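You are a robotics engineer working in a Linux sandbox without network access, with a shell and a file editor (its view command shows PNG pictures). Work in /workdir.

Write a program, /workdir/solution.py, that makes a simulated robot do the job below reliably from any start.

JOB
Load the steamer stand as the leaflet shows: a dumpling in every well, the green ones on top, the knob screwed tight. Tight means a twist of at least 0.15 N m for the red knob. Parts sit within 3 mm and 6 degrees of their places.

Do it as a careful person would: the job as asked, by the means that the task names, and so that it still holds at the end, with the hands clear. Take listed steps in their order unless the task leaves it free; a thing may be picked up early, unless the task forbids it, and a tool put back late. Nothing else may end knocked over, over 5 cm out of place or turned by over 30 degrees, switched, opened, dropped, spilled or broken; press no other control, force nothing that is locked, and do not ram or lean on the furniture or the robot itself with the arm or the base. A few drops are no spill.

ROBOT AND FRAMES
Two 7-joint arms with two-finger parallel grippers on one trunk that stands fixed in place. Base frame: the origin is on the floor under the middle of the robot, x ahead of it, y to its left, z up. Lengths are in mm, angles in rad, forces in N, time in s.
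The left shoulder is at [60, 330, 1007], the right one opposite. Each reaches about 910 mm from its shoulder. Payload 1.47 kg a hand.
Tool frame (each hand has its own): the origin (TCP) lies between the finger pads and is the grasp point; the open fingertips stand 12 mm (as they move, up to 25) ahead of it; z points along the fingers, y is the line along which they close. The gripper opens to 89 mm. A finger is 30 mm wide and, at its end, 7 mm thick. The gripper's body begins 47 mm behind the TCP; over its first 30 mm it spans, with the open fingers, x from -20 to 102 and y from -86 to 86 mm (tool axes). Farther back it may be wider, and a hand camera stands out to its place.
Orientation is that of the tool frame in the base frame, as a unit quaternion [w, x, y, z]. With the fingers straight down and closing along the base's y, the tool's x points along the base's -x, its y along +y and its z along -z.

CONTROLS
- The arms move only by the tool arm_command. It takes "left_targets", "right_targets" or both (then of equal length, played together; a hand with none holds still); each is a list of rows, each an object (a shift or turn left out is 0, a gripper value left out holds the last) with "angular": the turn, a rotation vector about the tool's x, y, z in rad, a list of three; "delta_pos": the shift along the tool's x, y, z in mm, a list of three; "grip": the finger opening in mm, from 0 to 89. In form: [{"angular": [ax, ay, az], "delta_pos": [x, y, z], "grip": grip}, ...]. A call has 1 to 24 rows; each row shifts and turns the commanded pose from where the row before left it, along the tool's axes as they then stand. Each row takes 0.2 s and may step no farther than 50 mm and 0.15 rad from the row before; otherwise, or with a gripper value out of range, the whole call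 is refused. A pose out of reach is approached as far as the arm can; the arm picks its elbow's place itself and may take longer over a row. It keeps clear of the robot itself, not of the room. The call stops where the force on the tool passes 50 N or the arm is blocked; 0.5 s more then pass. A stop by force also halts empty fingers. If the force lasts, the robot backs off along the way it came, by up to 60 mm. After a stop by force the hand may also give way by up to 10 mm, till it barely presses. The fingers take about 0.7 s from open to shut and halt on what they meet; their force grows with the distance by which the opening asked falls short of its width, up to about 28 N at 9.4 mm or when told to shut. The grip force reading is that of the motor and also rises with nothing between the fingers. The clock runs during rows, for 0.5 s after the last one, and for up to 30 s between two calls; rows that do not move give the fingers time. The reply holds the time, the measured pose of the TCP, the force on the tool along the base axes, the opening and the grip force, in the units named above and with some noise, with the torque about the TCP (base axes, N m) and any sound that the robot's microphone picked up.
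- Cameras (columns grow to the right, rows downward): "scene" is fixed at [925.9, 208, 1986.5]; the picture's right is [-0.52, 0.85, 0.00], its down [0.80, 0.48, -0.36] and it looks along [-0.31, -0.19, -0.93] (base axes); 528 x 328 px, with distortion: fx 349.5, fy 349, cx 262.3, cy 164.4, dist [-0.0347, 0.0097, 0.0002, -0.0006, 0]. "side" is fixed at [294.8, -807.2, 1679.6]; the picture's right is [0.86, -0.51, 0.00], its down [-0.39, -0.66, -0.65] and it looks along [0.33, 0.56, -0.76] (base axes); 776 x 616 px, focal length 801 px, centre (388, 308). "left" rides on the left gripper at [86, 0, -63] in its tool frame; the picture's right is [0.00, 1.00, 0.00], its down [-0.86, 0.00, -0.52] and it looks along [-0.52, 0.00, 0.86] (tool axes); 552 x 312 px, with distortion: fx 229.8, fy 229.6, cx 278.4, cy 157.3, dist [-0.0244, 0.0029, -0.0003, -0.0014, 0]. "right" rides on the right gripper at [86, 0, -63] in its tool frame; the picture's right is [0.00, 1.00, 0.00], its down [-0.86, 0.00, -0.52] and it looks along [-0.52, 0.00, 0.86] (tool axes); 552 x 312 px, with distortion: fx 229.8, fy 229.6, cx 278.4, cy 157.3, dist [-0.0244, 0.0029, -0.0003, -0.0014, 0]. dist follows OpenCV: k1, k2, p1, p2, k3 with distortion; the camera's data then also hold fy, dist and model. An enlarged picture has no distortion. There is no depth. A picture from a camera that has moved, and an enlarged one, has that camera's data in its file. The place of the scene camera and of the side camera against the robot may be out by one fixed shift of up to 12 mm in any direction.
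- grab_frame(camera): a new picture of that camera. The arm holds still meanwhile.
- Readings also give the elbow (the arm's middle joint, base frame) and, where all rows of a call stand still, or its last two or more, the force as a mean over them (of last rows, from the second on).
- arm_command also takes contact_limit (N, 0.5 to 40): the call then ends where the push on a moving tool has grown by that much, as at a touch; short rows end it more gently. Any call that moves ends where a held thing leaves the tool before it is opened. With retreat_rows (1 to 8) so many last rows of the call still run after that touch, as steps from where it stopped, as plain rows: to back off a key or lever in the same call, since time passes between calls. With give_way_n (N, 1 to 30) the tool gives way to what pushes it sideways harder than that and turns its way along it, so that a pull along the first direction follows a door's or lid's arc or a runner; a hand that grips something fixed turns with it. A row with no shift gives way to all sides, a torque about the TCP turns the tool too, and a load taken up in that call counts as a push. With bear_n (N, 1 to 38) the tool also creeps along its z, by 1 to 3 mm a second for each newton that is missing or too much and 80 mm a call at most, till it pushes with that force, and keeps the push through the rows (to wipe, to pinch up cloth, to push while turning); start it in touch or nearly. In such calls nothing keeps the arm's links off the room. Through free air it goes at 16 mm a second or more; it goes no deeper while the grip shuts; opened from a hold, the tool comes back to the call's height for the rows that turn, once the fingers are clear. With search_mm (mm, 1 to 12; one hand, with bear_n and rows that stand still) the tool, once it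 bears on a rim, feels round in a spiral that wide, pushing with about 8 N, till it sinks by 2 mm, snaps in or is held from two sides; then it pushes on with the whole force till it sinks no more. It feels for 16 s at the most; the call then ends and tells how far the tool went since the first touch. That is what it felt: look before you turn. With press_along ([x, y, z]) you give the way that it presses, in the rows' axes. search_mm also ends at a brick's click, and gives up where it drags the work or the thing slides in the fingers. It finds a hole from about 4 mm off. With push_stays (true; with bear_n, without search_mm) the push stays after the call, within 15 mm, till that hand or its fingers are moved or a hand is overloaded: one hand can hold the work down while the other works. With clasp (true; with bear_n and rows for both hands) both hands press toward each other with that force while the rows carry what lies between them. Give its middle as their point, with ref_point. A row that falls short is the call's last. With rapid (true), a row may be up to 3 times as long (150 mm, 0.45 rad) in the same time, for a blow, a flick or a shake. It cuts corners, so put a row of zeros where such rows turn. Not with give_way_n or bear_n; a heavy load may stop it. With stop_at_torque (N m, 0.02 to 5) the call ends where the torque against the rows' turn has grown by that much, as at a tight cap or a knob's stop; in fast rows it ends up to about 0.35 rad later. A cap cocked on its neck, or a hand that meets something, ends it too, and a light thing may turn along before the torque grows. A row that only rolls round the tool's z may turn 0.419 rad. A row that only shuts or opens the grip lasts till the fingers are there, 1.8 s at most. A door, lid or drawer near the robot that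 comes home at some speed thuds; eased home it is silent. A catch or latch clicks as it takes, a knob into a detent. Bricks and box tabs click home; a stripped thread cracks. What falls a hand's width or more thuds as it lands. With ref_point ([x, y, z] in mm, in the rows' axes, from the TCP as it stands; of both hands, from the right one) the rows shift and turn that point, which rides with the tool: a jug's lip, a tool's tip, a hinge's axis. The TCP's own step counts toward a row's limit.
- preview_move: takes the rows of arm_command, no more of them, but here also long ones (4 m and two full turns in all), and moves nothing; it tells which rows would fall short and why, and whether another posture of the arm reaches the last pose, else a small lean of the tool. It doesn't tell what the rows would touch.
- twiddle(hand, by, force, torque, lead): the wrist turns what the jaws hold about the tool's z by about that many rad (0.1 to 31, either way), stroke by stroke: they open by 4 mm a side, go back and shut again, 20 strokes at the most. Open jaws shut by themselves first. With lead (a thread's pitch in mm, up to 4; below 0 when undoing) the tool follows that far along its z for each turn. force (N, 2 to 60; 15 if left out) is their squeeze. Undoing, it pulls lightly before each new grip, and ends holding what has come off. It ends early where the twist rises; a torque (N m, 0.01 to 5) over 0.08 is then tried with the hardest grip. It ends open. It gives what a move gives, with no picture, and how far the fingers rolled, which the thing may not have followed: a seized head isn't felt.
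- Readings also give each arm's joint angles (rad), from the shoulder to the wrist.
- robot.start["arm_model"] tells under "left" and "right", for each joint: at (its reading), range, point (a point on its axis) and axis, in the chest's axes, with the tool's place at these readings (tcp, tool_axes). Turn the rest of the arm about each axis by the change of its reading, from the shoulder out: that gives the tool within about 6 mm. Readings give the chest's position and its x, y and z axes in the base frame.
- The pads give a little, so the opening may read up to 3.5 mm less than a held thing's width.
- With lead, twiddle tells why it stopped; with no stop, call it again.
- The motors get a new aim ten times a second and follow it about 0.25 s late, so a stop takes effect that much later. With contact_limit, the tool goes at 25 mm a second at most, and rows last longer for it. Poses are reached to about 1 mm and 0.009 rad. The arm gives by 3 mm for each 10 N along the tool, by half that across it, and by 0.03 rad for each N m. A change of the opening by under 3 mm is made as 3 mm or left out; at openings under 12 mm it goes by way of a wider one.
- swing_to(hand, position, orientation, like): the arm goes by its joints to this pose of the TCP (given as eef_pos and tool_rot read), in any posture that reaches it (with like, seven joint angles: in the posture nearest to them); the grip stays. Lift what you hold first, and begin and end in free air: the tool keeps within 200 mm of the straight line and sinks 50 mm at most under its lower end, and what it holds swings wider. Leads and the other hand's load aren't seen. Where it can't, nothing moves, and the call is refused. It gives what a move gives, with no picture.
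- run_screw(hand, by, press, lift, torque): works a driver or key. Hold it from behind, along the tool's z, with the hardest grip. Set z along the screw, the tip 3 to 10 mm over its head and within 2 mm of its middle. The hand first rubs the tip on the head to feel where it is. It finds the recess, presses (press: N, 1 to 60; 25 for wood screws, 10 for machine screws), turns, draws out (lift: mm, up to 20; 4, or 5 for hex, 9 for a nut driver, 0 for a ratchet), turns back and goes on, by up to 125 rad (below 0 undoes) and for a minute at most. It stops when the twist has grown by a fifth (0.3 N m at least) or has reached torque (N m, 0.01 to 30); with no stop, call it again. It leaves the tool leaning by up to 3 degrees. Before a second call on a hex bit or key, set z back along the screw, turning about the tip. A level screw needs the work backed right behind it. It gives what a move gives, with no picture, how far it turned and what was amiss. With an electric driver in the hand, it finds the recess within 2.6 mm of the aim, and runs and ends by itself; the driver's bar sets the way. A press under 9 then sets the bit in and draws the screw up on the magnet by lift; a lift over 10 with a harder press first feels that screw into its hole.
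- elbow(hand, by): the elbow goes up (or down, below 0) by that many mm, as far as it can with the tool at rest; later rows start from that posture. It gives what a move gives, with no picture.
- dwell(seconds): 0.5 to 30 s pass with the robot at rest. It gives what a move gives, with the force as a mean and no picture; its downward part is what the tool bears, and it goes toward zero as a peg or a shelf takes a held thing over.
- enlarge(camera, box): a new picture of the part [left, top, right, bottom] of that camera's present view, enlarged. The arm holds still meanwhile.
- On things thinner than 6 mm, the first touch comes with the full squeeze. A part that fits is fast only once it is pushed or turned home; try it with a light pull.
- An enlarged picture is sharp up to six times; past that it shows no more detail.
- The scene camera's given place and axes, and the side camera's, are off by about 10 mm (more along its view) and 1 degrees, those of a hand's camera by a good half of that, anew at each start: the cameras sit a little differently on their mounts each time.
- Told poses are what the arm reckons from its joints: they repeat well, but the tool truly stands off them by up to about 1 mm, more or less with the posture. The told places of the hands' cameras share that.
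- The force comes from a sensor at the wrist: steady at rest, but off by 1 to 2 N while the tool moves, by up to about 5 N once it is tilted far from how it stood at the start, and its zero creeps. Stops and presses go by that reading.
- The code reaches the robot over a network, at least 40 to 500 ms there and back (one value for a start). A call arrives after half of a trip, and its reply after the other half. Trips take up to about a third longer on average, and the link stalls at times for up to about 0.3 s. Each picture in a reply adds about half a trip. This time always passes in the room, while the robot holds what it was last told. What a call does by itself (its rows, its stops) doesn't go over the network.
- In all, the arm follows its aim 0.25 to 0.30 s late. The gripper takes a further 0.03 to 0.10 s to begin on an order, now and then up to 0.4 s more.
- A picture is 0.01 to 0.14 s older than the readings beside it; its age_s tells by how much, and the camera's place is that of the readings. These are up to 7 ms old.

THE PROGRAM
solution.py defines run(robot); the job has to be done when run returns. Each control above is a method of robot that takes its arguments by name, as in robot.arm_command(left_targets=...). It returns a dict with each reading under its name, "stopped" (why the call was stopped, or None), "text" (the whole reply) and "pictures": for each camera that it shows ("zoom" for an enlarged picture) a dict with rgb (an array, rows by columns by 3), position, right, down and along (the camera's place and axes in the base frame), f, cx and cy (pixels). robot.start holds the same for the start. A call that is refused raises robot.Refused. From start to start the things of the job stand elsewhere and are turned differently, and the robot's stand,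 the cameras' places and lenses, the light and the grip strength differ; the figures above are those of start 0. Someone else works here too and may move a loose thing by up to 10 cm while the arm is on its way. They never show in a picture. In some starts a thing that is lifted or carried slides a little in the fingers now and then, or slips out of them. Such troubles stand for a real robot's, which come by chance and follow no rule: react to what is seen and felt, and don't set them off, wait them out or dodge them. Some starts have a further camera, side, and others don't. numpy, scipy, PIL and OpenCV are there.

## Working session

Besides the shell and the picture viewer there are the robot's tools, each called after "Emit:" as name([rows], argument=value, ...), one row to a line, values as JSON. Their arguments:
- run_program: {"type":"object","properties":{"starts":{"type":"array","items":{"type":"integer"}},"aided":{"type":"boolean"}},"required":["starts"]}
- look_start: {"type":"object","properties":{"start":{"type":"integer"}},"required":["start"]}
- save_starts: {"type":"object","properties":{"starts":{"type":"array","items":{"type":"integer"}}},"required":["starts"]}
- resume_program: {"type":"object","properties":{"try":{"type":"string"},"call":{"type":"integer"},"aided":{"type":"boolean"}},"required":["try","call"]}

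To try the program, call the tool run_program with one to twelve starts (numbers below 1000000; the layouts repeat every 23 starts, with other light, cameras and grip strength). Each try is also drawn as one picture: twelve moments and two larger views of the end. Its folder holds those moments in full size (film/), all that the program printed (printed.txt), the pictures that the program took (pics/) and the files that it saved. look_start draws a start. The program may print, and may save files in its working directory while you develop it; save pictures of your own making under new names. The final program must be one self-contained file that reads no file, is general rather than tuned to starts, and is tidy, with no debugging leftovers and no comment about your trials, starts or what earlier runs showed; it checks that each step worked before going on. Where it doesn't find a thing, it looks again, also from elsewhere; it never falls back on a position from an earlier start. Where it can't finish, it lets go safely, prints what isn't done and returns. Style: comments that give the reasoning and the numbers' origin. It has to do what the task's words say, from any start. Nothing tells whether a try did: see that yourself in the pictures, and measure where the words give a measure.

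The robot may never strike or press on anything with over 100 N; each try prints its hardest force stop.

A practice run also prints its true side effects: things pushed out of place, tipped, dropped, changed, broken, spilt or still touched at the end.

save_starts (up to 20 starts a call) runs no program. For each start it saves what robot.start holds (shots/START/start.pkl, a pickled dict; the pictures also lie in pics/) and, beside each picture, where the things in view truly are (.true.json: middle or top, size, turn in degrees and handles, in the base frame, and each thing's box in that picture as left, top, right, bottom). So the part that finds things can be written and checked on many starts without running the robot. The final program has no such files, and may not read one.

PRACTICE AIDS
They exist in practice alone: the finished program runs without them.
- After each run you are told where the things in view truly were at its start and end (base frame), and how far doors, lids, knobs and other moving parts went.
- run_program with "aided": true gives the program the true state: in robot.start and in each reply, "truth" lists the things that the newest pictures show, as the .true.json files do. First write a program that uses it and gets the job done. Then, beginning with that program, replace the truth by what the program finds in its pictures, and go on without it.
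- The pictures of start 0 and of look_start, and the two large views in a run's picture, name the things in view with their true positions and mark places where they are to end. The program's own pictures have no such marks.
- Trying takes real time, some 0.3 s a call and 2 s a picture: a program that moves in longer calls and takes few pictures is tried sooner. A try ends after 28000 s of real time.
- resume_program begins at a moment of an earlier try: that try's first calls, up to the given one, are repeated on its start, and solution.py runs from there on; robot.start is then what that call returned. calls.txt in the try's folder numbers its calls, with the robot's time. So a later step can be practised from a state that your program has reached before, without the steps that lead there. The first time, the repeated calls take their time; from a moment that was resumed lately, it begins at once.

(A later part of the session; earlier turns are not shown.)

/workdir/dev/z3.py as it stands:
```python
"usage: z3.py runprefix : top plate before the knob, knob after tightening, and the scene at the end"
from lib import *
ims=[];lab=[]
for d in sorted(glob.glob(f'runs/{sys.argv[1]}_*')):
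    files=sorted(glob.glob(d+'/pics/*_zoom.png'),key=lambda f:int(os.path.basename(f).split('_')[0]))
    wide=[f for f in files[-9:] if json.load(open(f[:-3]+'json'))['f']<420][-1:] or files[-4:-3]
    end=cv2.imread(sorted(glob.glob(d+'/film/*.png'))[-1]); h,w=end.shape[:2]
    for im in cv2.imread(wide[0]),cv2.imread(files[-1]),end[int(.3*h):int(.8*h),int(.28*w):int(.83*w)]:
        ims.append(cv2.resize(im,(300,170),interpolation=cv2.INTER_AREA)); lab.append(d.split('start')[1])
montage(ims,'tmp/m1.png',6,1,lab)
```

Emit:
run_program(starts=[243,244,246,247,248,249,250,251,252,268])

```text
start 243: the program ran to its end; ended at 1580 s after 861 calls; force stops 0; side effects: none; picture: runs/064_start243/film.png
truly, at the start (base frame, mm): steamer stand middle [578.0, -10.0, 853.0], turned -90.0 degrees; short spacer middle [457.0, -188.0, 780.0], turned 85.0 degrees; steamer plate middle [600.0, 450.0, 777.0], turned -90.0 degrees; wheat dumpling middle [678.0, -15.0, 783.0], turned -4.0 degrees; wheat dumpling middle [493.0, -491.0, 779.0], turned -113.0 degrees; wheat dumpling middle [462.0, -49.0, 783.0], turned -108.0 degrees; wheat dumpling middle [619.0, -180.0, 783.0], turned 143.0 degrees; long spacer middle [564.0, -329.0, 788.0], turned -160.0 degrees; steamer plate middle [516.0, 302.0, 777.0], turned -70.0 degrees; wheat dumpling middle [573.0, -450.0, 783.0], turned 61.0 degrees; wheat dumpling middle [490.0, -270.0, 783.0], turned -154.0 degrees; wheat dumpling middle [629.0, -337.0, 783.0], turned -145.0 degrees; wheat dumpling middle [521.0, -192.0, 783.0], turned -153.0 degrees; long spacer middle [671.0, -194.0, 788.0], turned -97.0 degrees; steamer plate middle [600.0, 154.0, 777.0], turned -50.0 degrees; spinach dumpling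 middle [486.0, -336.0, 783.0], turned -81.0 degrees
truly, at the end (base frame, mm): steamer stand middle [578.0, -10.0, 853.0], turned -101.0 degrees; short spacer middle [579.0, -10.0, 792.0], turned 89.0 degrees; steamer plate middle [578.0, -9.0, 903.0], turned 169.0 degrees; wheat dumpling middle [602.0, -45.0, 867.0], turned -19.0 degrees; wheat dumpling middle [543.0, -34.0, 867.0], turned -70.0 degrees; wheat dumpling middle [615.0, 15.0, 821.0], turned -114.0 degrees; wheat dumpling middle [603.0, -45.0, 821.0], turned 174.0 degrees; long spacer middle [579.0, -9.0, 876.0], turned -138.0 degrees; steamer plate middle [578.0, -10.0, 857.0], turned -101.0 degrees; wheat dumpling middle [553.0, 26.0, 867.0], turned 86.0 degrees; wheat dumpling middle [543.0, -32.0, 821.0], turned -145.0 degrees; wheat dumpling middle [612.0, 14.0, 867.0], turned -116.0 degrees; wheat dumpling middle [555.0, 26.0, 821.0], turned -140.0 degrees; long spacer middle [578.0, -10.0, 830.0], turned -84.0 degrees; steamer plate middle [579.0, -9.0, 811.0], turned -102.0 degrees; spinach dumpling middle [543.0, -33.0, 913.0], turned -52.0 degrees
Step 11: a wheat dumpling is not where it was.
The stand is loaded and its knob is tight.

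start 244: the program ran to its end; ended at 1441 s after 710 calls; force stops 0; side effects: none; picture: runs/064_start244/film.png
truly, at the start (base frame, mm): steamer stand middle [628.0, -10.0, 853.0], turned -90.0 degrees; short spacer middle [518.0, -120.0, 780.0], turned -90.0 degrees; steamer plate middle [729.0, 506.0, 777.0], turned 76.0 degrees; wheat dumpling middle [512.0, -180.0, 783.0], turned -70.0 degrees; wheat dumpling middle [609.0, -341.0, 783.0], turned 71.0 degrees; wheat dumpling middle [615.0, -191.0, 783.0], turned -76.0 degrees; wheat dumpling middle [676.0, -268.0, 783.0], turned 137.0 degrees; long spacer middle [608.0, -120.0, 788.0], turned -90.0 degrees; steamer plate middle [566.0, 302.0, 777.0], turned -70.0 degrees; wheat dumpling middle [618.0, -430.0, 783.0], turned 107.0 degrees; wheat dumpling middle [523.0, -42.0, 783.0], turned -21.0 degrees; wheat dumpling middle [679.0, -337.0, 783.0], turned -145.0 degrees; wheat dumpling middle [743.0, -255.0, 779.0], turned 2.0 degrees; long spacer middle [543.0, -262.0, 788.0], turned 68.0 degrees; steamer plate middle [650.0, 154.0, 777.0], turned -50.0 degrees; spinach dumpling middle [536.0, -336.0, 783.0], turned -81.0 degrees
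truly, at the end (base frame, mm): steamer stand middle [627.0, -12.0, 853.0], turned -99.0 degrees; short spacer middle [628.0, -12.0, 792.0], turned -99.0 degrees; steamer plate middle [627.0, -13.0, 903.0], turned -9.0 degrees; wheat dumpling middle [601.0, 22.0, 821.0], turned -55.0 degrees; wheat dumpling middle [652.0, -48.0, 867.0], turned 82.0 degrees; wheat dumpling middle [653.0, -48.0, 821.0], turned -61.0 degrees; wheat dumpling middle [593.0, -38.0, 821.0], turned 149.0 degrees; long spacer middle [627.0, -12.0, 830.0], turned 75.0 degrees; steamer plate middle [627.0, -12.0, 857.0], turned -99.0 degrees; wheat dumpling middle [602.0, 22.0, 867.0], turned 118.0 degrees; wheat dumpling middle [662.0, 13.0, 821.0], turned -25.0 degrees; wheat dumpling middle [661.0, 13.0, 867.0], turned -133.0 degrees; wheat dumpling middle [593.0, -38.0, 867.0], turned -50.0 degrees; long spacer middle [627.0, -12.0, 876.0], turned 73.0 degrees; steamer plate middle [627.0, -13.0, 811.0], turned -99.0 degrees; spinach dumpling middle [661.0, 12.0, 913.0], turned -49.0 degrees
The stand is loaded and its knob is tight.

start 246: the program ran to its end; ended at 1281 s after 731 calls; force stops 0; side effects: none; picture: runs/064_start246/film.png
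truly, at the start (base frame, mm): steamer stand middle [628.0, -10.0, 853.0], turned -90.0 degrees; short spacer middle [717.0, -76.0, 780.0], turned 83.0 degrees; steamer plate middle [643.0, 515.0, 777.0], turned -96.0 degrees; wheat dumpling middle [537.0, -261.0, 783.0], turned 96.0 degrees; wheat dumpling middle [744.0, -464.0, 778.0], turned -170.0 degrees; wheat dumpling middle [744.0, -257.0, 778.0], turned 97.0 degrees; wheat dumpling middle [597.0, -272.0, 783.0], turned 39.0 degrees; long spacer middle [517.0, -63.0, 788.0], turned -17.0 degrees; steamer plate middle [566.0, 302.0, 777.0], turned -70.0 degrees; wheat dumpling middle [663.0, -207.0, 783.0], turned 151.0 degrees; wheat dumpling middle [628.0, -113.0, 783.0], turned 95.0 degrees; wheat dumpling middle [679.0, -337.0, 783.0], turned -145.0 degrees; wheat dumpling middle [533.0, -170.0, 783.0], turned -85.0 degrees; long spacer middle [730.0, -38.0, 788.0], turned 146.0 degrees; steamer plate middle [650.0, 154.0, 777.0], turned -50.0 degrees; spinach dumpling middle [520.0, -352.0, 783.0], turned -157.0 degrees
truly, at the end (base frame, mm): steamer stand middle [629.0, -11.0, 853.0], turned -95.0 degrees; short spacer middle [630.0, -11.0, 792.0], turned 89.0 degrees; steamer plate middle [629.0, -10.0, 903.0], turned 174.0 degrees; wheat dumpling middle [663.0, 17.0, 867.0], turned 111.0 degrees; wheat dumpling middle [596.0, -38.0, 867.0], turned -171.0 degrees; wheat dumpling middle [603.0, 21.0, 867.0], turned 172.0 degrees; wheat dumpling middle [597.0, -37.0, 821.0], turned 76.0 degrees; long spacer middle [629.0, -10.0, 830.0], turned -30.0 degrees; steamer plate middle [630.0, -11.0, 857.0], turned -96.0 degrees; wheat dumpling middle [603.0, 22.0, 821.0], turned 151.0 degrees; wheat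 dumpling middle [663.0, 16.0, 821.0], turned 35.0 degrees; wheat dumpling middle [657.0, -44.0, 867.0], turned -131.0 degrees; wheat dumpling middle [657.0, -44.0, 821.0], turned -81.0 degrees; long spacer middle [629.0, -10.0, 876.0], turned 99.0 degrees; steamer plate middle [630.0, -11.0, 811.0], turned -96.0 degrees; spinach dumpling middle [595.0, -37.0, 913.0], turned -122.0 degrees
The stand is loaded and its knob is tight.

start 247: the program ran to its end; ended at 1494 s after 854 calls; force stops 0; side effects: none; picture: runs/064_start247/film.png
truly, at the start (base frame, mm): steamer stand middle [628.0, -10.0, 853.0], turned -90.0 degrees; short spacer middle [502.0, 121.0, 780.0], turned -7.0 degrees; steamer plate middle [596.0, 511.0, 777.0], turned 146.0 degrees; wheat dumpling middle [672.0, -182.0, 783.0], turned 93.0 degrees; wheat dumpling middle [636.0, -466.0, 783.0], turned -177.0 degrees; wheat dumpling middle [537.0, -201.0, 783.0], turned 104.0 degrees; wheat dumpling middle [676.0, -268.0, 783.0], turned 137.0 degrees; long spacer middle [580.0, -143.0, 788.0], turned 27.0 degrees; steamer plate middle [566.0, 302.0, 777.0], turned -70.0 degrees; wheat dumpling middle [597.0, -336.0, 783.0], turned -93.0 degrees; wheat dumpling middle [540.0, -270.0, 783.0], turned -154.0 degrees; wheat dumpling middle [679.0, -337.0, 783.0], turned -145.0 degrees; wheat dumpling middle [609.0, -196.0, 783.0], turned -101.0 degrees; long spacer middle [653.0, -120.0, 788.0], turned -90.0 degrees; steamer plate middle [650.0, 154.0, 777.0], turned -50.0 degrees; spinach dumpling middle [536.0, -336.0, 783.0], turned -81.0 degrees
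truly, at the end (base frame, mm): steamer stand middle [628.0, -10.0, 853.0], turned -93.0 degrees; short spacer middle [628.0, -11.0, 914.0], turned -28.0 degrees; steamer plate middle [628.0, -11.0, 903.0], turned 86.0 degrees; wheat dumpling middle [661.0, 18.0, 821.0], turned 104.0 degrees; wheat dumpling middle [597.0, -40.0, 867.0], turned -145.0 degrees; wheat dumpling middle [599.0, 21.0, 821.0], turned 126.0 degrees; wheat dumpling middle [597.0, -40.0, 821.0], turned 154.0 degrees; long spacer middle [628.0, -11.0, 876.0], turned 44.0 degrees; steamer plate middle [628.0, -11.0, 857.0], turned -93.0 degrees; wheat dumpling middle [599.0, 21.0, 867.0], turned -71.0 degrees; wheat dumpling middle [660.0, 18.0, 867.0], turned -116.0 degrees; wheat dumpling middle [657.0, -43.0, 867.0], turned -159.0 degrees; wheat dumpling middle [657.0, -43.0, 821.0], turned -95.0 degrees; long spacer middle [628.0, -10.0, 830.0], turned 109.0 degrees; steamer plate middle [628.0, -11.0, 811.0], turned -3.0 degrees; spinach dumpling middle [661.0, 18.0, 913.0], turned -34.0 degrees
Step 11: a wheat dumpling is not where it was.
Step 20: a part slipped out of the fingers.
The stand is loaded and its knob is tight.

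start 248: the program ran to its end; ended at 1651 s after 847 calls; force stops 0; side effects: none; picture: runs/064_start248/film.png
truly, at the start (base frame, mm): steamer stand middle [622.0, 47.0, 853.0], turned -90.0 degrees; short spacer middle [627.0, -47.0, 780.0], turned 164.0 degrees; steamer plate middle [594.0, 546.0, 777.0], turned -179.0 degrees; wheat dumpling middle [780.0, -14.0, 774.0], turned -24.0 degrees; wheat dumpling middle [737.0, -183.0, 778.0], turned -8.0 degrees; wheat dumpling middle [531.0, -144.0, 783.0], turned 104.0 degrees; wheat dumpling middle [670.0, -211.0, 783.0], turned 137.0 degrees; long spacer middle [594.0, -339.0, 788.0], turned 99.0 degrees; steamer plate middle [559.0, 359.0, 777.0], turned -70.0 degrees; wheat dumpling middle [597.0, -395.0, 783.0], turned -62.0 degrees; wheat dumpling middle [534.0, -213.0, 783.0], turned -154.0 degrees; wheat dumpling middle [673.0, -280.0, 783.0], turned -145.0 degrees; wheat dumpling middle [639.0, -120.0, 783.0], turned 156.0 degrees; long spacer middle [594.0, -269.0, 788.0], turned 155.0 degrees; steamer plate middle [643.0, 211.0, 777.0], turned -50.0 degrees; spinach dumpling middle [528.0, -426.0, 778.0], turned -96.0 degrees
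truly, at the end (base frame, mm): steamer stand middle [621.0, 47.0, 853.0], turned -94.0 degrees; short spacer middle [622.0, 48.0, 792.0], turned 165.0 degrees; steamer plate middle [621.0, 47.0, 903.0], turned 176.0 degrees; wheat dumpling middle [589.0, 19.0, 867.0], turned -26.0 degrees; wheat dumpling middle [593.0, 80.0, 867.0], turned -16.0 degrees; wheat dumpling middle [653.0, 75.0, 821.0], turned 75.0 degrees; wheat dumpling middle [655.0, 74.0, 867.0], turned 145.0 degrees; long spacer middle [621.0, 48.0, 876.0], turned 153.0 degrees; steamer plate middle [621.0, 47.0, 857.0], turned -94.0 degrees; wheat dumpling middle [649.0, 15.0, 867.0], turned -45.0 degrees; wheat dumpling middle [590.0, 18.0, 821.0], turned -73.0 degrees; wheat dumpling middle [594.0, 79.0, 821.0], turned -129.0 degrees; wheat dumpling middle [650.0, 15.0, 821.0], turned -152.0 degrees; long spacer middle [621.0, 47.0, 830.0], turned -160.0 degrees; steamer plate middle [622.0, 47.0, 811.0], turned -94.0 degrees; spinach dumpling middle [593.0, 79.0, 913.0], turned -45.0 degrees
The stand is loaded and its knob is tight.

start 249: the program ran to its end; ended at 1374 s after 838 calls; force stops 0; side effects: none; picture: runs/064_start249/film.png
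truly, at the start (base frame, mm): steamer stand middle [628.0, -10.0, 853.0], turned -90.0 degrees; short spacer middle [719.0, -360.0, 780.0], turned -5.0 degrees; steamer plate middle [692.0, 509.0, 777.0], turned 175.0 degrees; wheat dumpling middle [677.0, -188.0, 783.0], turned -51.0 degrees; wheat dumpling middle [515.0, -266.0, 783.0], turned -35.0 degrees; wheat dumpling middle [523.0, -188.0, 783.0], turned 31.0 degrees; wheat dumpling middle [599.0, -332.0, 783.0], turned -67.0 degrees; long spacer middle [523.0, -72.0, 788.0], turned 155.0 degrees; steamer plate middle [566.0, 302.0, 777.0], turned -70.0 degrees; wheat dumpling middle [655.0, -483.0, 778.0], turned 95.0 degrees; wheat dumpling middle [608.0, -415.0, 783.0], turned 168.0 degrees; wheat dumpling middle [745.0, -413.0, 778.0], turned 9.0 degrees; wheat dumpling middle [609.0, -196.0, 783.0], turned -101.0 degrees; long spacer middle [523.0, 1.0, 788.0], turned -30.0 degrees; steamer plate middle [650.0, 154.0, 777.0], turned -50.0 degrees; spinach dumpling middle [536.0, -336.0, 783.0], turned -81.0 degrees
truly, at the end (base frame, mm): steamer stand middle [626.0, -9.0, 853.0], turned -93.0 degrees; short spacer middle [626.0, -8.0, 914.0], turned 15.0 degrees; steamer plate middle [627.0, -8.0, 903.0], turned 87.0 degrees; wheat dumpling middle [660.0, 19.0, 821.0], turned -57.0 degrees; wheat dumpling middle [595.0, -37.0, 821.0], turned 2.0 degrees; wheat dumpling middle [599.0, 23.0, 821.0], turned 68.0 degrees; wheat dumpling middle [659.0, 20.0, 867.0], turned -51.0 degrees; long spacer middle [626.0, -9.0, 876.0], turned 170.0 degrees; steamer plate middle [627.0, -9.0, 857.0], turned -93.0 degrees; wheat dumpling middle [595.0, -38.0, 867.0], turned 96.0 degrees; wheat dumpling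 middle [655.0, -40.0, 867.0], turned -145.0 degrees; wheat dumpling middle [599.0, 23.0, 867.0], turned 24.0 degrees; wheat dumpling middle [655.0, -40.0, 821.0], turned -64.0 degrees; long spacer middle [627.0, -9.0, 830.0], turned -25.0 degrees; steamer plate middle [627.0, -9.0, 811.0], turned -94.0 degrees; spinach dumpling middle [660.0, 21.0, 913.0], turned -29.0 degrees
The stand is loaded and its knob is tight.

start 250: the program ran to its end; ended at 1247 s after 757 calls; force stops 0; side effects: none; picture: runs/064_start250/film.png
truly, at the start (base frame, mm): steamer stand middle [578.0, 90.0, 853.0], turned -90.0 degrees; short spacer middle [479.0, 33.0, 780.0], turned -136.0 degrees; steamer plate middle [652.0, 599.0, 777.0], turned -172.0 degrees; wheat dumpling middle [630.0, -101.0, 783.0], turned 73.0 degrees; wheat dumpling middle [456.0, -367.0, 783.0], turned -70.0 degrees; wheat dumpling middle [456.0, 106.0, 783.0], turned 79.0 degrees; wheat dumpling middle [626.0, -168.0, 783.0], turned 137.0 degrees; long spacer middle [578.0, -44.0, 788.0], turned -67.0 degrees; steamer plate middle [516.0, 402.0, 777.0], turned -70.0 degrees; wheat dumpling middle [582.0, -249.0, 783.0], turned -164.0 degrees; wheat dumpling middle [486.0, -208.0, 783.0], turned 113.0 degrees; wheat dumpling middle [652.0, -251.0, 783.0], turned 25.0 degrees; wheat dumpling middle [449.0, 210.0, 783.0], turned 81.0 degrees; long spacer middle [471.0, 161.0, 788.0], turned 158.0 degrees; steamer plate middle [600.0, 254.0, 777.0], turned -50.0 degrees; spinach dumpling middle [466.0, -285.0, 783.0], turned 121.0 degrees
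truly, at the end (base frame, mm): steamer stand middle [577.0, 89.0, 853.0], turned -91.0 degrees; short spacer middle [578.0, 89.0, 792.0], turned -122.0 degrees; steamer plate middle [577.0, 89.0, 903.0], turned 178.0 degrees; wheat dumpling middle [608.0, 119.0, 821.0], turned 3.0 degrees; wheat dumpling middle [548.0, 120.0, 867.0], turned -21.0 degrees; wheat dumpling middle [607.0, 58.0, 821.0], turned 58.0 degrees; wheat dumpling middle [547.0, 61.0, 821.0], turned 156.0 degrees; long spacer middle [578.0, 90.0, 876.0], turned -56.0 degrees; steamer plate middle [578.0, 89.0, 857.0], turned -92.0 degrees; wheat dumpling middle [547.0, 59.0, 867.0], turned -140.0 degrees; wheat dumpling middle [547.0, 120.0, 821.0], turned 106.0 degrees; wheat dumpling middle [607.0, 58.0, 867.0], turned 58.0 degrees; wheat dumpling middle [608.0, 118.0, 867.0], turned 55.0 degrees; long spacer middle [577.0, 90.0, 830.0], turned 125.0 degrees; steamer plate middle [577.0, 89.0, 811.0], turned -2.0 degrees; spinach dumpling middle [608.0, 57.0, 913.0], turned 124.0 degrees
The stand is loaded and its knob is tight.

start 251: the program ran to its end; ended at 1581 s after 926 calls; force stops 0; side effects: none; picture: runs/064_start251/film.png
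truly, at the start (base frame, mm): steamer stand middle [678.0, 40.0, 853.0], turned -90.0 degrees; short spacer middle [555.0, 59.0, 780.0], turned -133.0 degrees; steamer plate middle [643.0, 582.0, 777.0], turned 166.0 degrees; wheat dumpling middle [577.0, -211.0, 783.0], turned -140.0 degrees; wheat dumpling middle [659.0, -291.0, 783.0], turned 71.0 degrees; wheat dumpling middle [557.0, 141.0, 783.0], turned 149.0 degrees; wheat dumpling middle [792.0, -164.0, 779.0], turned -71.0 degrees; long spacer middle [663.0, -50.0, 788.0], turned 26.0 degrees; steamer plate middle [616.0, 352.0, 777.0], turned -70.0 degrees; wheat dumpling middle [721.0, -66.0, 783.0], turned 50.0 degrees; wheat dumpling middle [555.0, -55.0, 783.0], turned -121.0 degrees; wheat dumpling middle [571.0, -479.0, 774.0], turned 102.0 degrees; wheat dumpling middle [725.0, -178.0, 783.0], turned 178.0 degrees; long spacer middle [596.0, -108.0, 788.0], turned -119.0 degrees; steamer plate middle [700.0, 204.0, 777.0], turned -50.0 degrees; spinach dumpling middle [549.0, -284.0, 783.0], turned -64.0 degrees
truly, at the end (base frame, mm): steamer stand middle [679.0, 40.0, 853.0], turned -94.0 degrees; short spacer middle [678.0, 40.0, 792.0], turned -116.0 degrees; steamer plate middle [679.0, 40.0, 903.0], turned 173.0 degrees; wheat dumpling middle [708.0, 9.0, 867.0], turned -128.0 degrees; wheat dumpling middle [712.0, 69.0, 867.0], turned 103.0 degrees; wheat dumpling middle [647.0, 13.0, 821.0], turned 139.0 degrees; wheat dumpling middle [647.0, 12.0, 867.0], turned -61.0 degrees; long spacer middle [679.0, 40.0, 830.0], turned -27.0 degrees; steamer plate middle [679.0, 41.0, 857.0], turned -94.0 degrees; wheat dumpling middle [707.0, 8.0, 821.0], turned 81.0 degrees; wheat dumpling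 middle [711.0, 68.0, 821.0], turned -107.0 degrees; wheat dumpling middle [651.0, 72.0, 867.0], turned -61.0 degrees; wheat dumpling middle [650.0, 73.0, 821.0], turned -166.0 degrees; long spacer middle [679.0, 40.0, 876.0], turned -116.0 degrees; steamer plate middle [679.0, 41.0, 811.0], turned -94.0 degrees; spinach dumpling middle [705.0, 6.0, 913.0], turned -72.0 degrees
The stand is loaded and its knob is tight.

start 252: the program ran to its end; ended at 1399 s after 811 calls; force stops 0; side effects: none; picture: runs/064_start252/film.png
truly, at the start (base frame, mm): steamer stand middle [624.0, -8.0, 853.0], turned -90.0 degrees; short spacer middle [550.0, -120.0, 780.0], turned 68.0 degrees; steamer plate middle [642.0, 534.0, 777.0], turned 156.0 degrees; wheat dumpling middle [676.0, -199.0, 783.0], turned 73.0 degrees; wheat dumpling middle [605.0, -339.0, 783.0], turned 71.0 degrees; wheat dumpling middle [499.0, -185.0, 783.0], turned -66.0 degrees; wheat dumpling middle [672.0, -266.0, 783.0], turned 137.0 degrees; long spacer middle [497.0, 103.0, 788.0], turned 57.0 degrees; steamer plate middle [561.0, 304.0, 777.0], turned -70.0 degrees; wheat dumpling middle [595.0, -401.0, 783.0], turned 9.0 degrees; wheat dumpling middle [506.0, -269.0, 783.0], turned 179.0 degrees; wheat dumpling middle [675.0, -335.0, 783.0], turned -145.0 degrees; wheat dumpling middle [709.0, -419.0, 783.0], turned -91.0 degrees; long spacer middle [491.0, -35.0, 788.0], turned 113.0 degrees; steamer plate middle [645.0, 156.0, 777.0], turned -50.0 degrees; spinach dumpling middle [565.0, -275.0, 783.0], turned 158.0 degrees
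truly, at the end (base frame, mm): steamer stand middle [624.0, -9.0, 853.0], turned -92.0 degrees; short spacer middle [624.0, -9.0, 914.0], turned 108.0 degrees; steamer plate middle [624.0, -9.0, 903.0], turned 88.0 degrees; wheat dumpling middle [656.0, 21.0, 821.0], turned 70.0 degrees; wheat dumpling middle [654.0, -40.0, 867.0], turned 89.0 degrees; wheat dumpling middle [654.0, -40.0, 821.0], turned -58.0 degrees; wheat dumpling middle [595.0, 23.0, 821.0], turned 143.0 degrees; long spacer middle [624.0, -8.0, 876.0], turned 47.0 degrees; steamer plate middle [624.0, -9.0, 857.0], turned -92.0 degrees; wheat dumpling middle [595.0, 23.0, 867.0], turned 47.0 degrees; wheat dumpling middle [593.0, -38.0, 821.0], turned -158.0 degrees; wheat dumpling middle [656.0, 21.0, 867.0], turned -112.0 degrees; wheat dumpling middle [593.0, -39.0, 867.0], turned -69.0 degrees; long spacer middle [624.0, -9.0, 830.0], turned 124.0 degrees; steamer plate middle [624.0, -9.0, 811.0], turned -92.0 degrees; spinach dumpling middle [653.0, -40.0, 913.0], turned -179.0 degrees
Step 12: a part slipped out of the fingers.
Step 14: a part slipped out of the fingers.
The stand is loaded and its knob is tight.

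start 268: the program ran to its end; ended at 1498 s after 947 calls; force stops 0; side effects: none; picture: runs/064_start268/film.png
truly, at the start (base frame, mm): steamer stand middle [628.0, -60.0, 853.0], turned -90.0 degrees; short spacer middle [543.0, -200.0, 780.0], turned -49.0 degrees; steamer plate middle [689.0, 474.0, 777.0], turned 81.0 degrees; wheat dumpling middle [726.0, -320.0, 783.0], turned 46.0 degrees; wheat dumpling middle [609.0, -391.0, 783.0], turned 71.0 degrees; wheat dumpling middle [537.0, -251.0, 783.0], turned 104.0 degrees; wheat dumpling middle [698.0, -386.0, 783.0], turned -99.0 degrees; long spacer middle [499.0, 83.0, 788.0], turned -37.0 degrees; steamer plate middle [566.0, 252.0, 777.0], turned -70.0 degrees; wheat dumpling middle [518.0, -531.0, 779.0], turned 102.0 degrees; wheat dumpling middle [540.0, -320.0, 783.0], turned -154.0 degrees; wheat dumpling middle [514.0, -93.0, 783.0], turned 7.0 degrees; wheat dumpling middle [636.0, -234.0, 783.0], turned 13.0 degrees; long spacer middle [653.0, -170.0, 788.0], turned -90.0 degrees; steamer plate middle [650.0, 104.0, 777.0], turned -50.0 degrees; spinach dumpling middle [536.0, -386.0, 783.0], turned -81.0 degrees
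truly, at the end (base frame, mm): steamer stand middle [628.0, -61.0, 853.0], turned -92.0 degrees; short spacer middle [628.0, -61.0, 914.0], turned -32.0 degrees; steamer plate middle [629.0, -61.0, 903.0], turned 88.0 degrees; wheat dumpling middle [600.0, -30.0, 867.0], turned 79.0 degrees; wheat dumpling middle [597.0, -90.0, 821.0], turned 104.0 degrees; wheat dumpling middle [657.0, -93.0, 821.0], turned 127.0 degrees; wheat dumpling middle [660.0, -32.0, 867.0], turned -61.0 degrees; long spacer middle [628.0, -61.0, 876.0], turned -92.0 degrees; steamer plate middle [629.0, -61.0, 857.0], turned -92.0 degrees; wheat dumpling middle [596.0, -90.0, 867.0], turned 87.0 degrees; wheat dumpling middle [598.0, -31.0, 821.0], turned -135.0 degrees; wheat dumpling middle [658.0, -33.0, 821.0], turned 5.0 degrees; wheat dumpling middle [658.0, -93.0, 867.0], turned 13.0 degrees; long spacer middle [629.0, -62.0, 830.0], turned -69.0 degrees; steamer plate middle [628.0, -61.0, 811.0], turned -92.0 degrees; spinach dumpling middle [659.0, -32.0, 913.0], turned -43.0 degrees
Step 4: a part slipped out of the fingers.
Step 8: a part slipped out of the fingers.
Step 18: a green dumpling is not where it was.
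The stand is loaded and its knob is tight.
```

```bash
cd /workdir && python3 dev/z3.py 064; cmp solution.py runs/064_start243/solution.py && echo same; cat runs/06[34]_*/printed.txt | sed 's/Step [0-9]*: //; s/wheat dumpling\|green dumpling\|long spacer\|short spacer/X/' | sort | uniq -c; grep -l slipped runs/06[34]_*/printed.txt | wc -l
```

```text
same
     20 The stand is loaded and its knob is tight.
      7 a X is not where it was.
     14 a part slipped out of the fingers.
      4 the fingers missed the X.
8
```

View /workdir/tmp/m1.png

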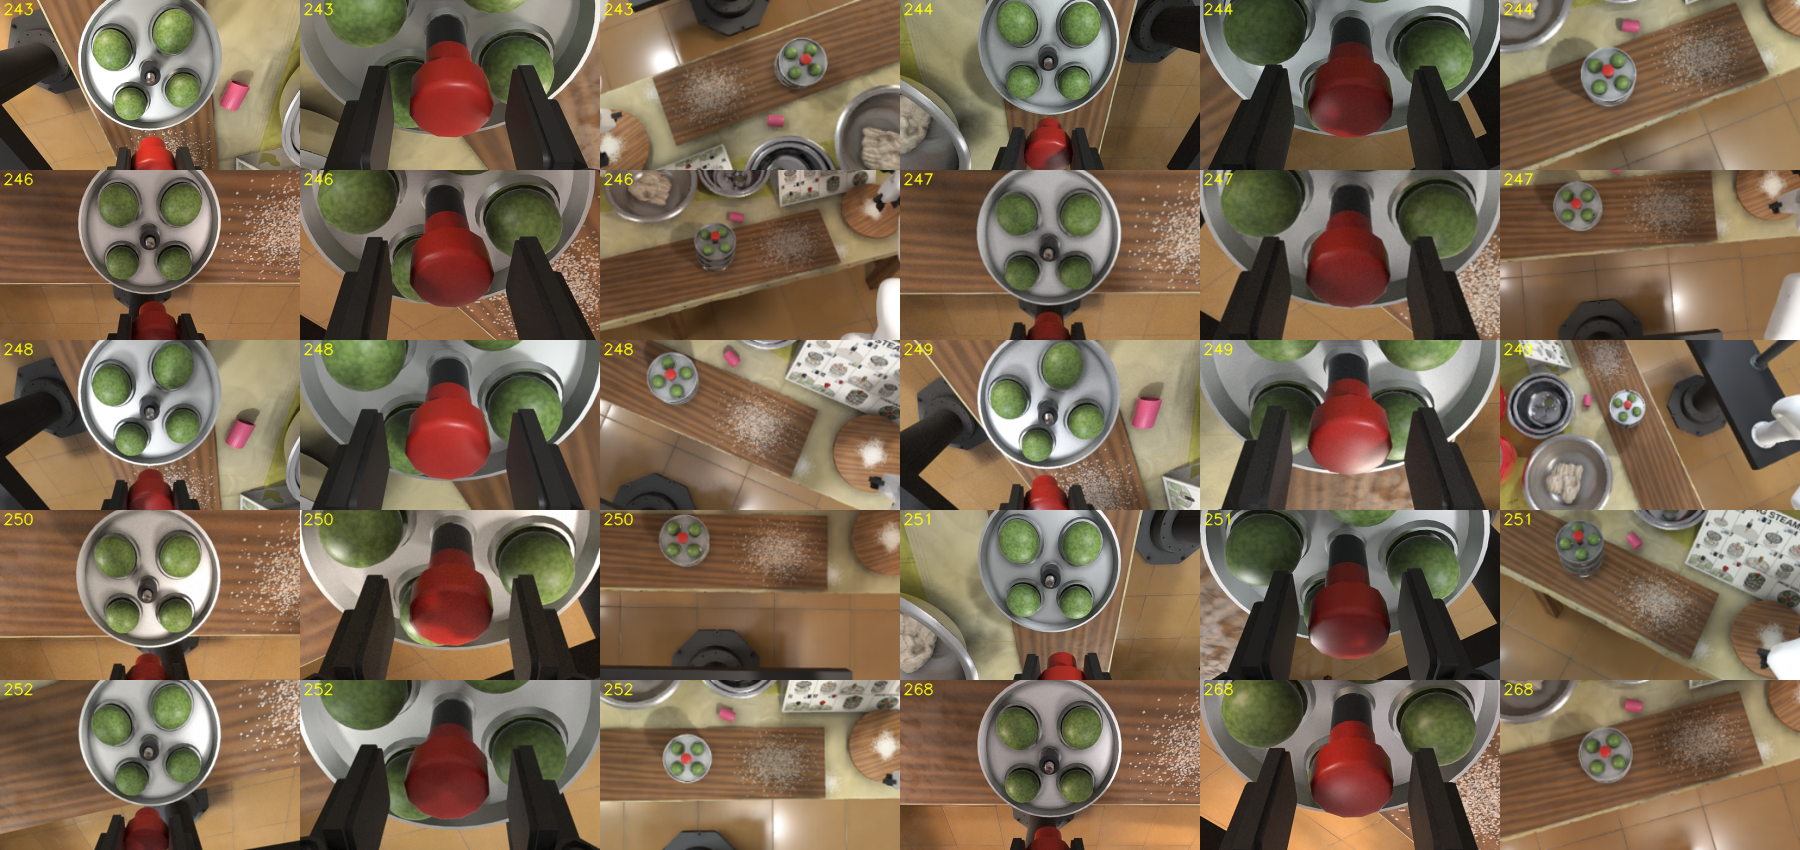

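Emit:
run_program(starts=[253,254,255])

```text
start 253: the program ran to its end; ended at 1483 s after 805 calls; force stops 0; side effects: none; picture: runs/065_start253/film.png
truly, at the start (base frame, mm): steamer stand middle [578.0, 40.0, 853.0], turned -90.0 degrees; short spacer middle [521.0, -64.0, 780.0], turned 129.0 degrees; steamer plate middle [631.0, 582.0, 777.0], turned -67.0 degrees; wheat dumpling middle [630.0, -151.0, 783.0], turned 73.0 degrees; wheat dumpling middle [559.0, -291.0, 783.0], turned 71.0 degrees; wheat dumpling middle [487.0, -151.0, 783.0], turned 104.0 degrees; wheat dumpling middle [655.0, -218.0, 783.0], turned 77.0 degrees; long spacer middle [444.0, -7.0, 788.0], turned 24.0 degrees; steamer plate middle [516.0, 352.0, 777.0], turned -70.0 degrees; wheat dumpling middle [557.0, -358.0, 783.0], turned 71.0 degrees; wheat dumpling middle [622.0, -377.0, 783.0], turned 96.0 degrees; wheat dumpling middle [663.0, -315.0, 783.0], turned -125.0 degrees; wheat dumpling middle [559.0, -146.0, 783.0], turned -101.0 degrees; long spacer middle [603.0, -70.0, 788.0], turned -90.0 degrees; steamer plate middle [600.0, 204.0, 777.0], turned -50.0 degrees; spinach dumpling middle [693.0, -405.0, 779.0], turned 142.0 degrees
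truly, at the end (base frame, mm): steamer stand middle [579.0, 38.0, 853.0], turned -92.0 degrees; short spacer middle [580.0, 38.0, 792.0], turned 144.0 degrees; steamer plate middle [579.0, 37.0, 903.0], turned -92.0 degrees; wheat dumpling middle [611.0, 68.0, 821.0], turned -14.0 degrees; wheat dumpling middle [548.0, 71.0, 867.0], turned 109.0 degrees; wheat dumpling middle [548.0, 8.0, 821.0], turned 141.0 degrees; wheat dumpling middle [550.0, 69.0, 821.0], turned 100.0 degrees; long spacer middle [580.0, 38.0, 876.0], turned 27.0 degrees; steamer plate middle [578.0, 38.0, 857.0], turned -92.0 degrees; wheat dumpling middle [610.0, 68.0, 867.0], turned 108.0 degrees; wheat dumpling middle [547.0, 9.0, 867.0], turned 113.0 degrees; wheat dumpling middle [607.0, 8.0, 867.0], turned -102.0 degrees; wheat dumpling middle [608.0, 7.0, 821.0], turned -63.0 degrees; long spacer middle [578.0, 38.0, 830.0], turned 89.0 degrees; steamer plate middle [580.0, 38.0, 811.0], turned -92.0 degrees; spinach dumpling middle [548.0, 8.0, 913.0], turned -168.0 degrees
The stand is loaded and its knob is tight.

start 254: the program ran to its end; ended at 1854 s after 1138 calls; force stops 0; side effects: none; picture: runs/065_start254/film.png
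truly, at the start (base frame, mm): steamer stand middle [578.0, 90.0, 853.0], turned -90.0 degrees; short spacer middle [453.0, 41.0, 780.0], turned -97.0 degrees; steamer plate middle [624.0, 622.0, 777.0], turned -29.0 degrees; wheat dumpling middle [693.0, -170.0, 779.0], turned 88.0 degrees; wheat dumpling middle [559.0, -241.0, 783.0], turned 71.0 degrees; wheat dumpling middle [473.0, 102.0, 783.0], turned 32.0 degrees; wheat dumpling middle [647.0, -347.0, 783.0], turned -16.0 degrees; long spacer middle [577.0, -184.0, 788.0], turned 46.0 degrees; steamer plate middle [516.0, 402.0, 777.0], turned -70.0 degrees; wheat dumpling middle [557.0, -308.0, 783.0], turned 71.0 degrees; wheat dumpling middle [491.0, -215.0, 783.0], turned 178.0 degrees; wheat dumpling middle [629.0, -237.0, 783.0], turned -145.0 degrees; wheat dumpling middle [559.0, -96.0, 783.0], turned -101.0 degrees; long spacer middle [603.0, -20.0, 788.0], turned -90.0 degrees; steamer plate middle [600.0, 254.0, 777.0], turned -50.0 degrees; spinach dumpling middle [534.0, -427.0, 774.0], turned 57.0 degrees
truly, at the end (base frame, mm): steamer stand middle [578.0, 90.0, 853.0], turned -90.0 degrees; short spacer middle [578.0, 91.0, 792.0], turned -98.0 degrees; steamer plate middle [578.0, 90.0, 903.0], turned -91.0 degrees; wheat dumpling middle [547.0, 122.0, 867.0], turned -60.0 degrees; wheat dumpling middle [547.0, 60.0, 867.0], turned 44.0 degrees; wheat dumpling middle [608.0, 59.0, 821.0], turned -3.0 degrees; wheat dumpling middle [609.0, 120.0, 867.0], turned 9.0 degrees; long spacer middle [578.0, 91.0, 876.0], turned 77.0 degrees; steamer plate middle [578.0, 90.0, 857.0], turned -91.0 degrees; wheat dumpling middle [608.0, 59.0, 867.0], turned 105.0 degrees; wheat dumpling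 middle [548.0, 60.0, 821.0], turned -142.0 degrees; wheat dumpling middle [548.0, 120.0, 821.0], turned -121.0 degrees; wheat dumpling middle [609.0, 119.0, 821.0], turned -97.0 degrees; long spacer middle [577.0, 91.0, 830.0], turned -98.0 degrees; steamer plate middle [578.0, 90.0, 811.0], turned -1.0 degrees; spinach dumpling middle [549.0, 121.0, 913.0], turned -33.0 degrees
Step 6: a part slipped out of the fingers.
Step 11: a part slipped out of the fingers.
Step 18: a part slipped out of the fingers.
The stand is loaded and its knob is tight.

start 255: the program ran to its end; ended at 1460 s after 751 calls; force stops 0; side effects: none; picture: runs/065_start255/film.png
truly, at the start (base frame, mm): steamer stand middle [578.0, -10.0, 853.0], turned -90.0 degrees; short spacer middle [703.0, -204.0, 769.0], turned 83.0 degrees; steamer plate middle [581.0, 487.0, 777.0], turned 87.0 degrees; wheat dumpling middle [630.0, -201.0, 783.0], turned 73.0 degrees; wheat dumpling middle [559.0, -341.0, 783.0], turned 71.0 degrees; wheat dumpling middle [556.0, -136.0, 783.0], turned -108.0 degrees; wheat dumpling middle [626.0, -268.0, 783.0], turned 137.0 degrees; long spacer middle [680.0, -239.0, 788.0], turned 70.0 degrees; steamer plate middle [516.0, 302.0, 777.0], turned -70.0 degrees; wheat dumpling middle [561.0, -420.0, 783.0], turned 123.0 degrees; wheat dumpling middle [490.0, -270.0, 783.0], turned -154.0 degrees; wheat dumpling middle [481.0, -345.0, 783.0], turned 101.0 degrees; wheat dumpling middle [559.0, -196.0, 783.0], turned -101.0 degrees; long spacer middle [467.0, -18.0, 788.0], turned 90.0 degrees; steamer plate middle [600.0, 154.0, 777.0], turned -50.0 degrees; spinach dumpling middle [465.0, -106.0, 783.0], turned 131.0 degrees
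truly, at the end (base frame, mm): steamer stand middle [578.0, -11.0, 853.0], turned -95.0 degrees; short spacer middle [578.0, -10.0, 914.0], turned -72.0 degrees; steamer plate middle [579.0, -11.0, 903.0], turned -6.0 degrees; wheat dumpling middle [551.0, 22.0, 821.0], turned 93.0 degrees; wheat dumpling middle [611.0, 17.0, 867.0], turned 106.0 degrees; wheat dumpling middle [612.0, 15.0, 821.0], turned -123.0 degrees; wheat dumpling middle [544.0, -38.0, 867.0], turned 140.0 degrees; long spacer middle [579.0, -11.0, 876.0], turned 91.0 degrees; steamer plate middle [578.0, -11.0, 857.0], turned -96.0 degrees; wheat dumpling middle [550.0, 22.0, 867.0], turned 168.0 degrees; wheat dumpling middle [546.0, -39.0, 821.0], turned -137.0 degrees; wheat dumpling middle [605.0, -43.0, 867.0], turned 130.0 degrees; wheat dumpling middle [605.0, -44.0, 821.0], turned -96.0 degrees; long spacer middle [578.0, -11.0, 830.0], turned 86.0 degrees; steamer plate middle [578.0, -11.0, 811.0], turned -96.0 degrees; spinach dumpling middle [611.0, 16.0, 913.0], turned 146.0 degrees
Step 6: a wheat dumpling is not where it was.
The stand is loaded and its knob is tight.
```

```bash
cd /workdir && python3 dev/z3.py 065; cmp solution.py runs/065_start253/solution.py && cmp solution.py runs/063_start233/solution.py && echo same; cat runs/06[345]_*/printed.txt | sed 's/Step [0-9]*: //; s/wheat dumpling\|green dumpling\|long spacer\|short spacer/X/' | sort | uniq -c; grep -l slipped runs/06[345]_*/printed.txt | wc -l
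```

```text
same
     23 The stand is loaded and its knob is tight.
      8 a X is not where it was.
     17 a part slipped out of the fingers.
      4 the fingers missed the X.
9
```

View /workdir/tmp/m1.png

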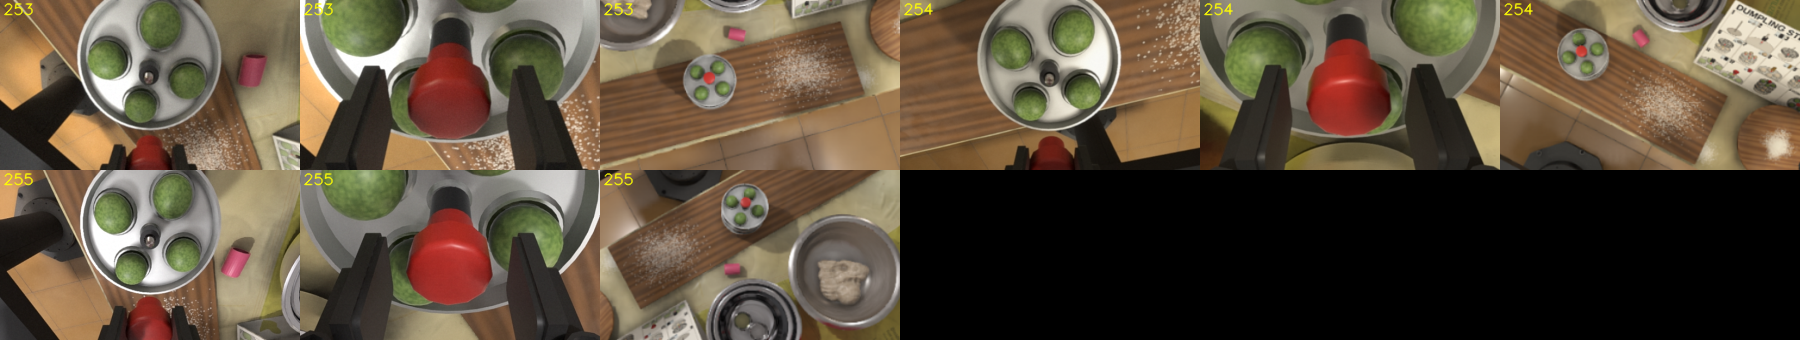

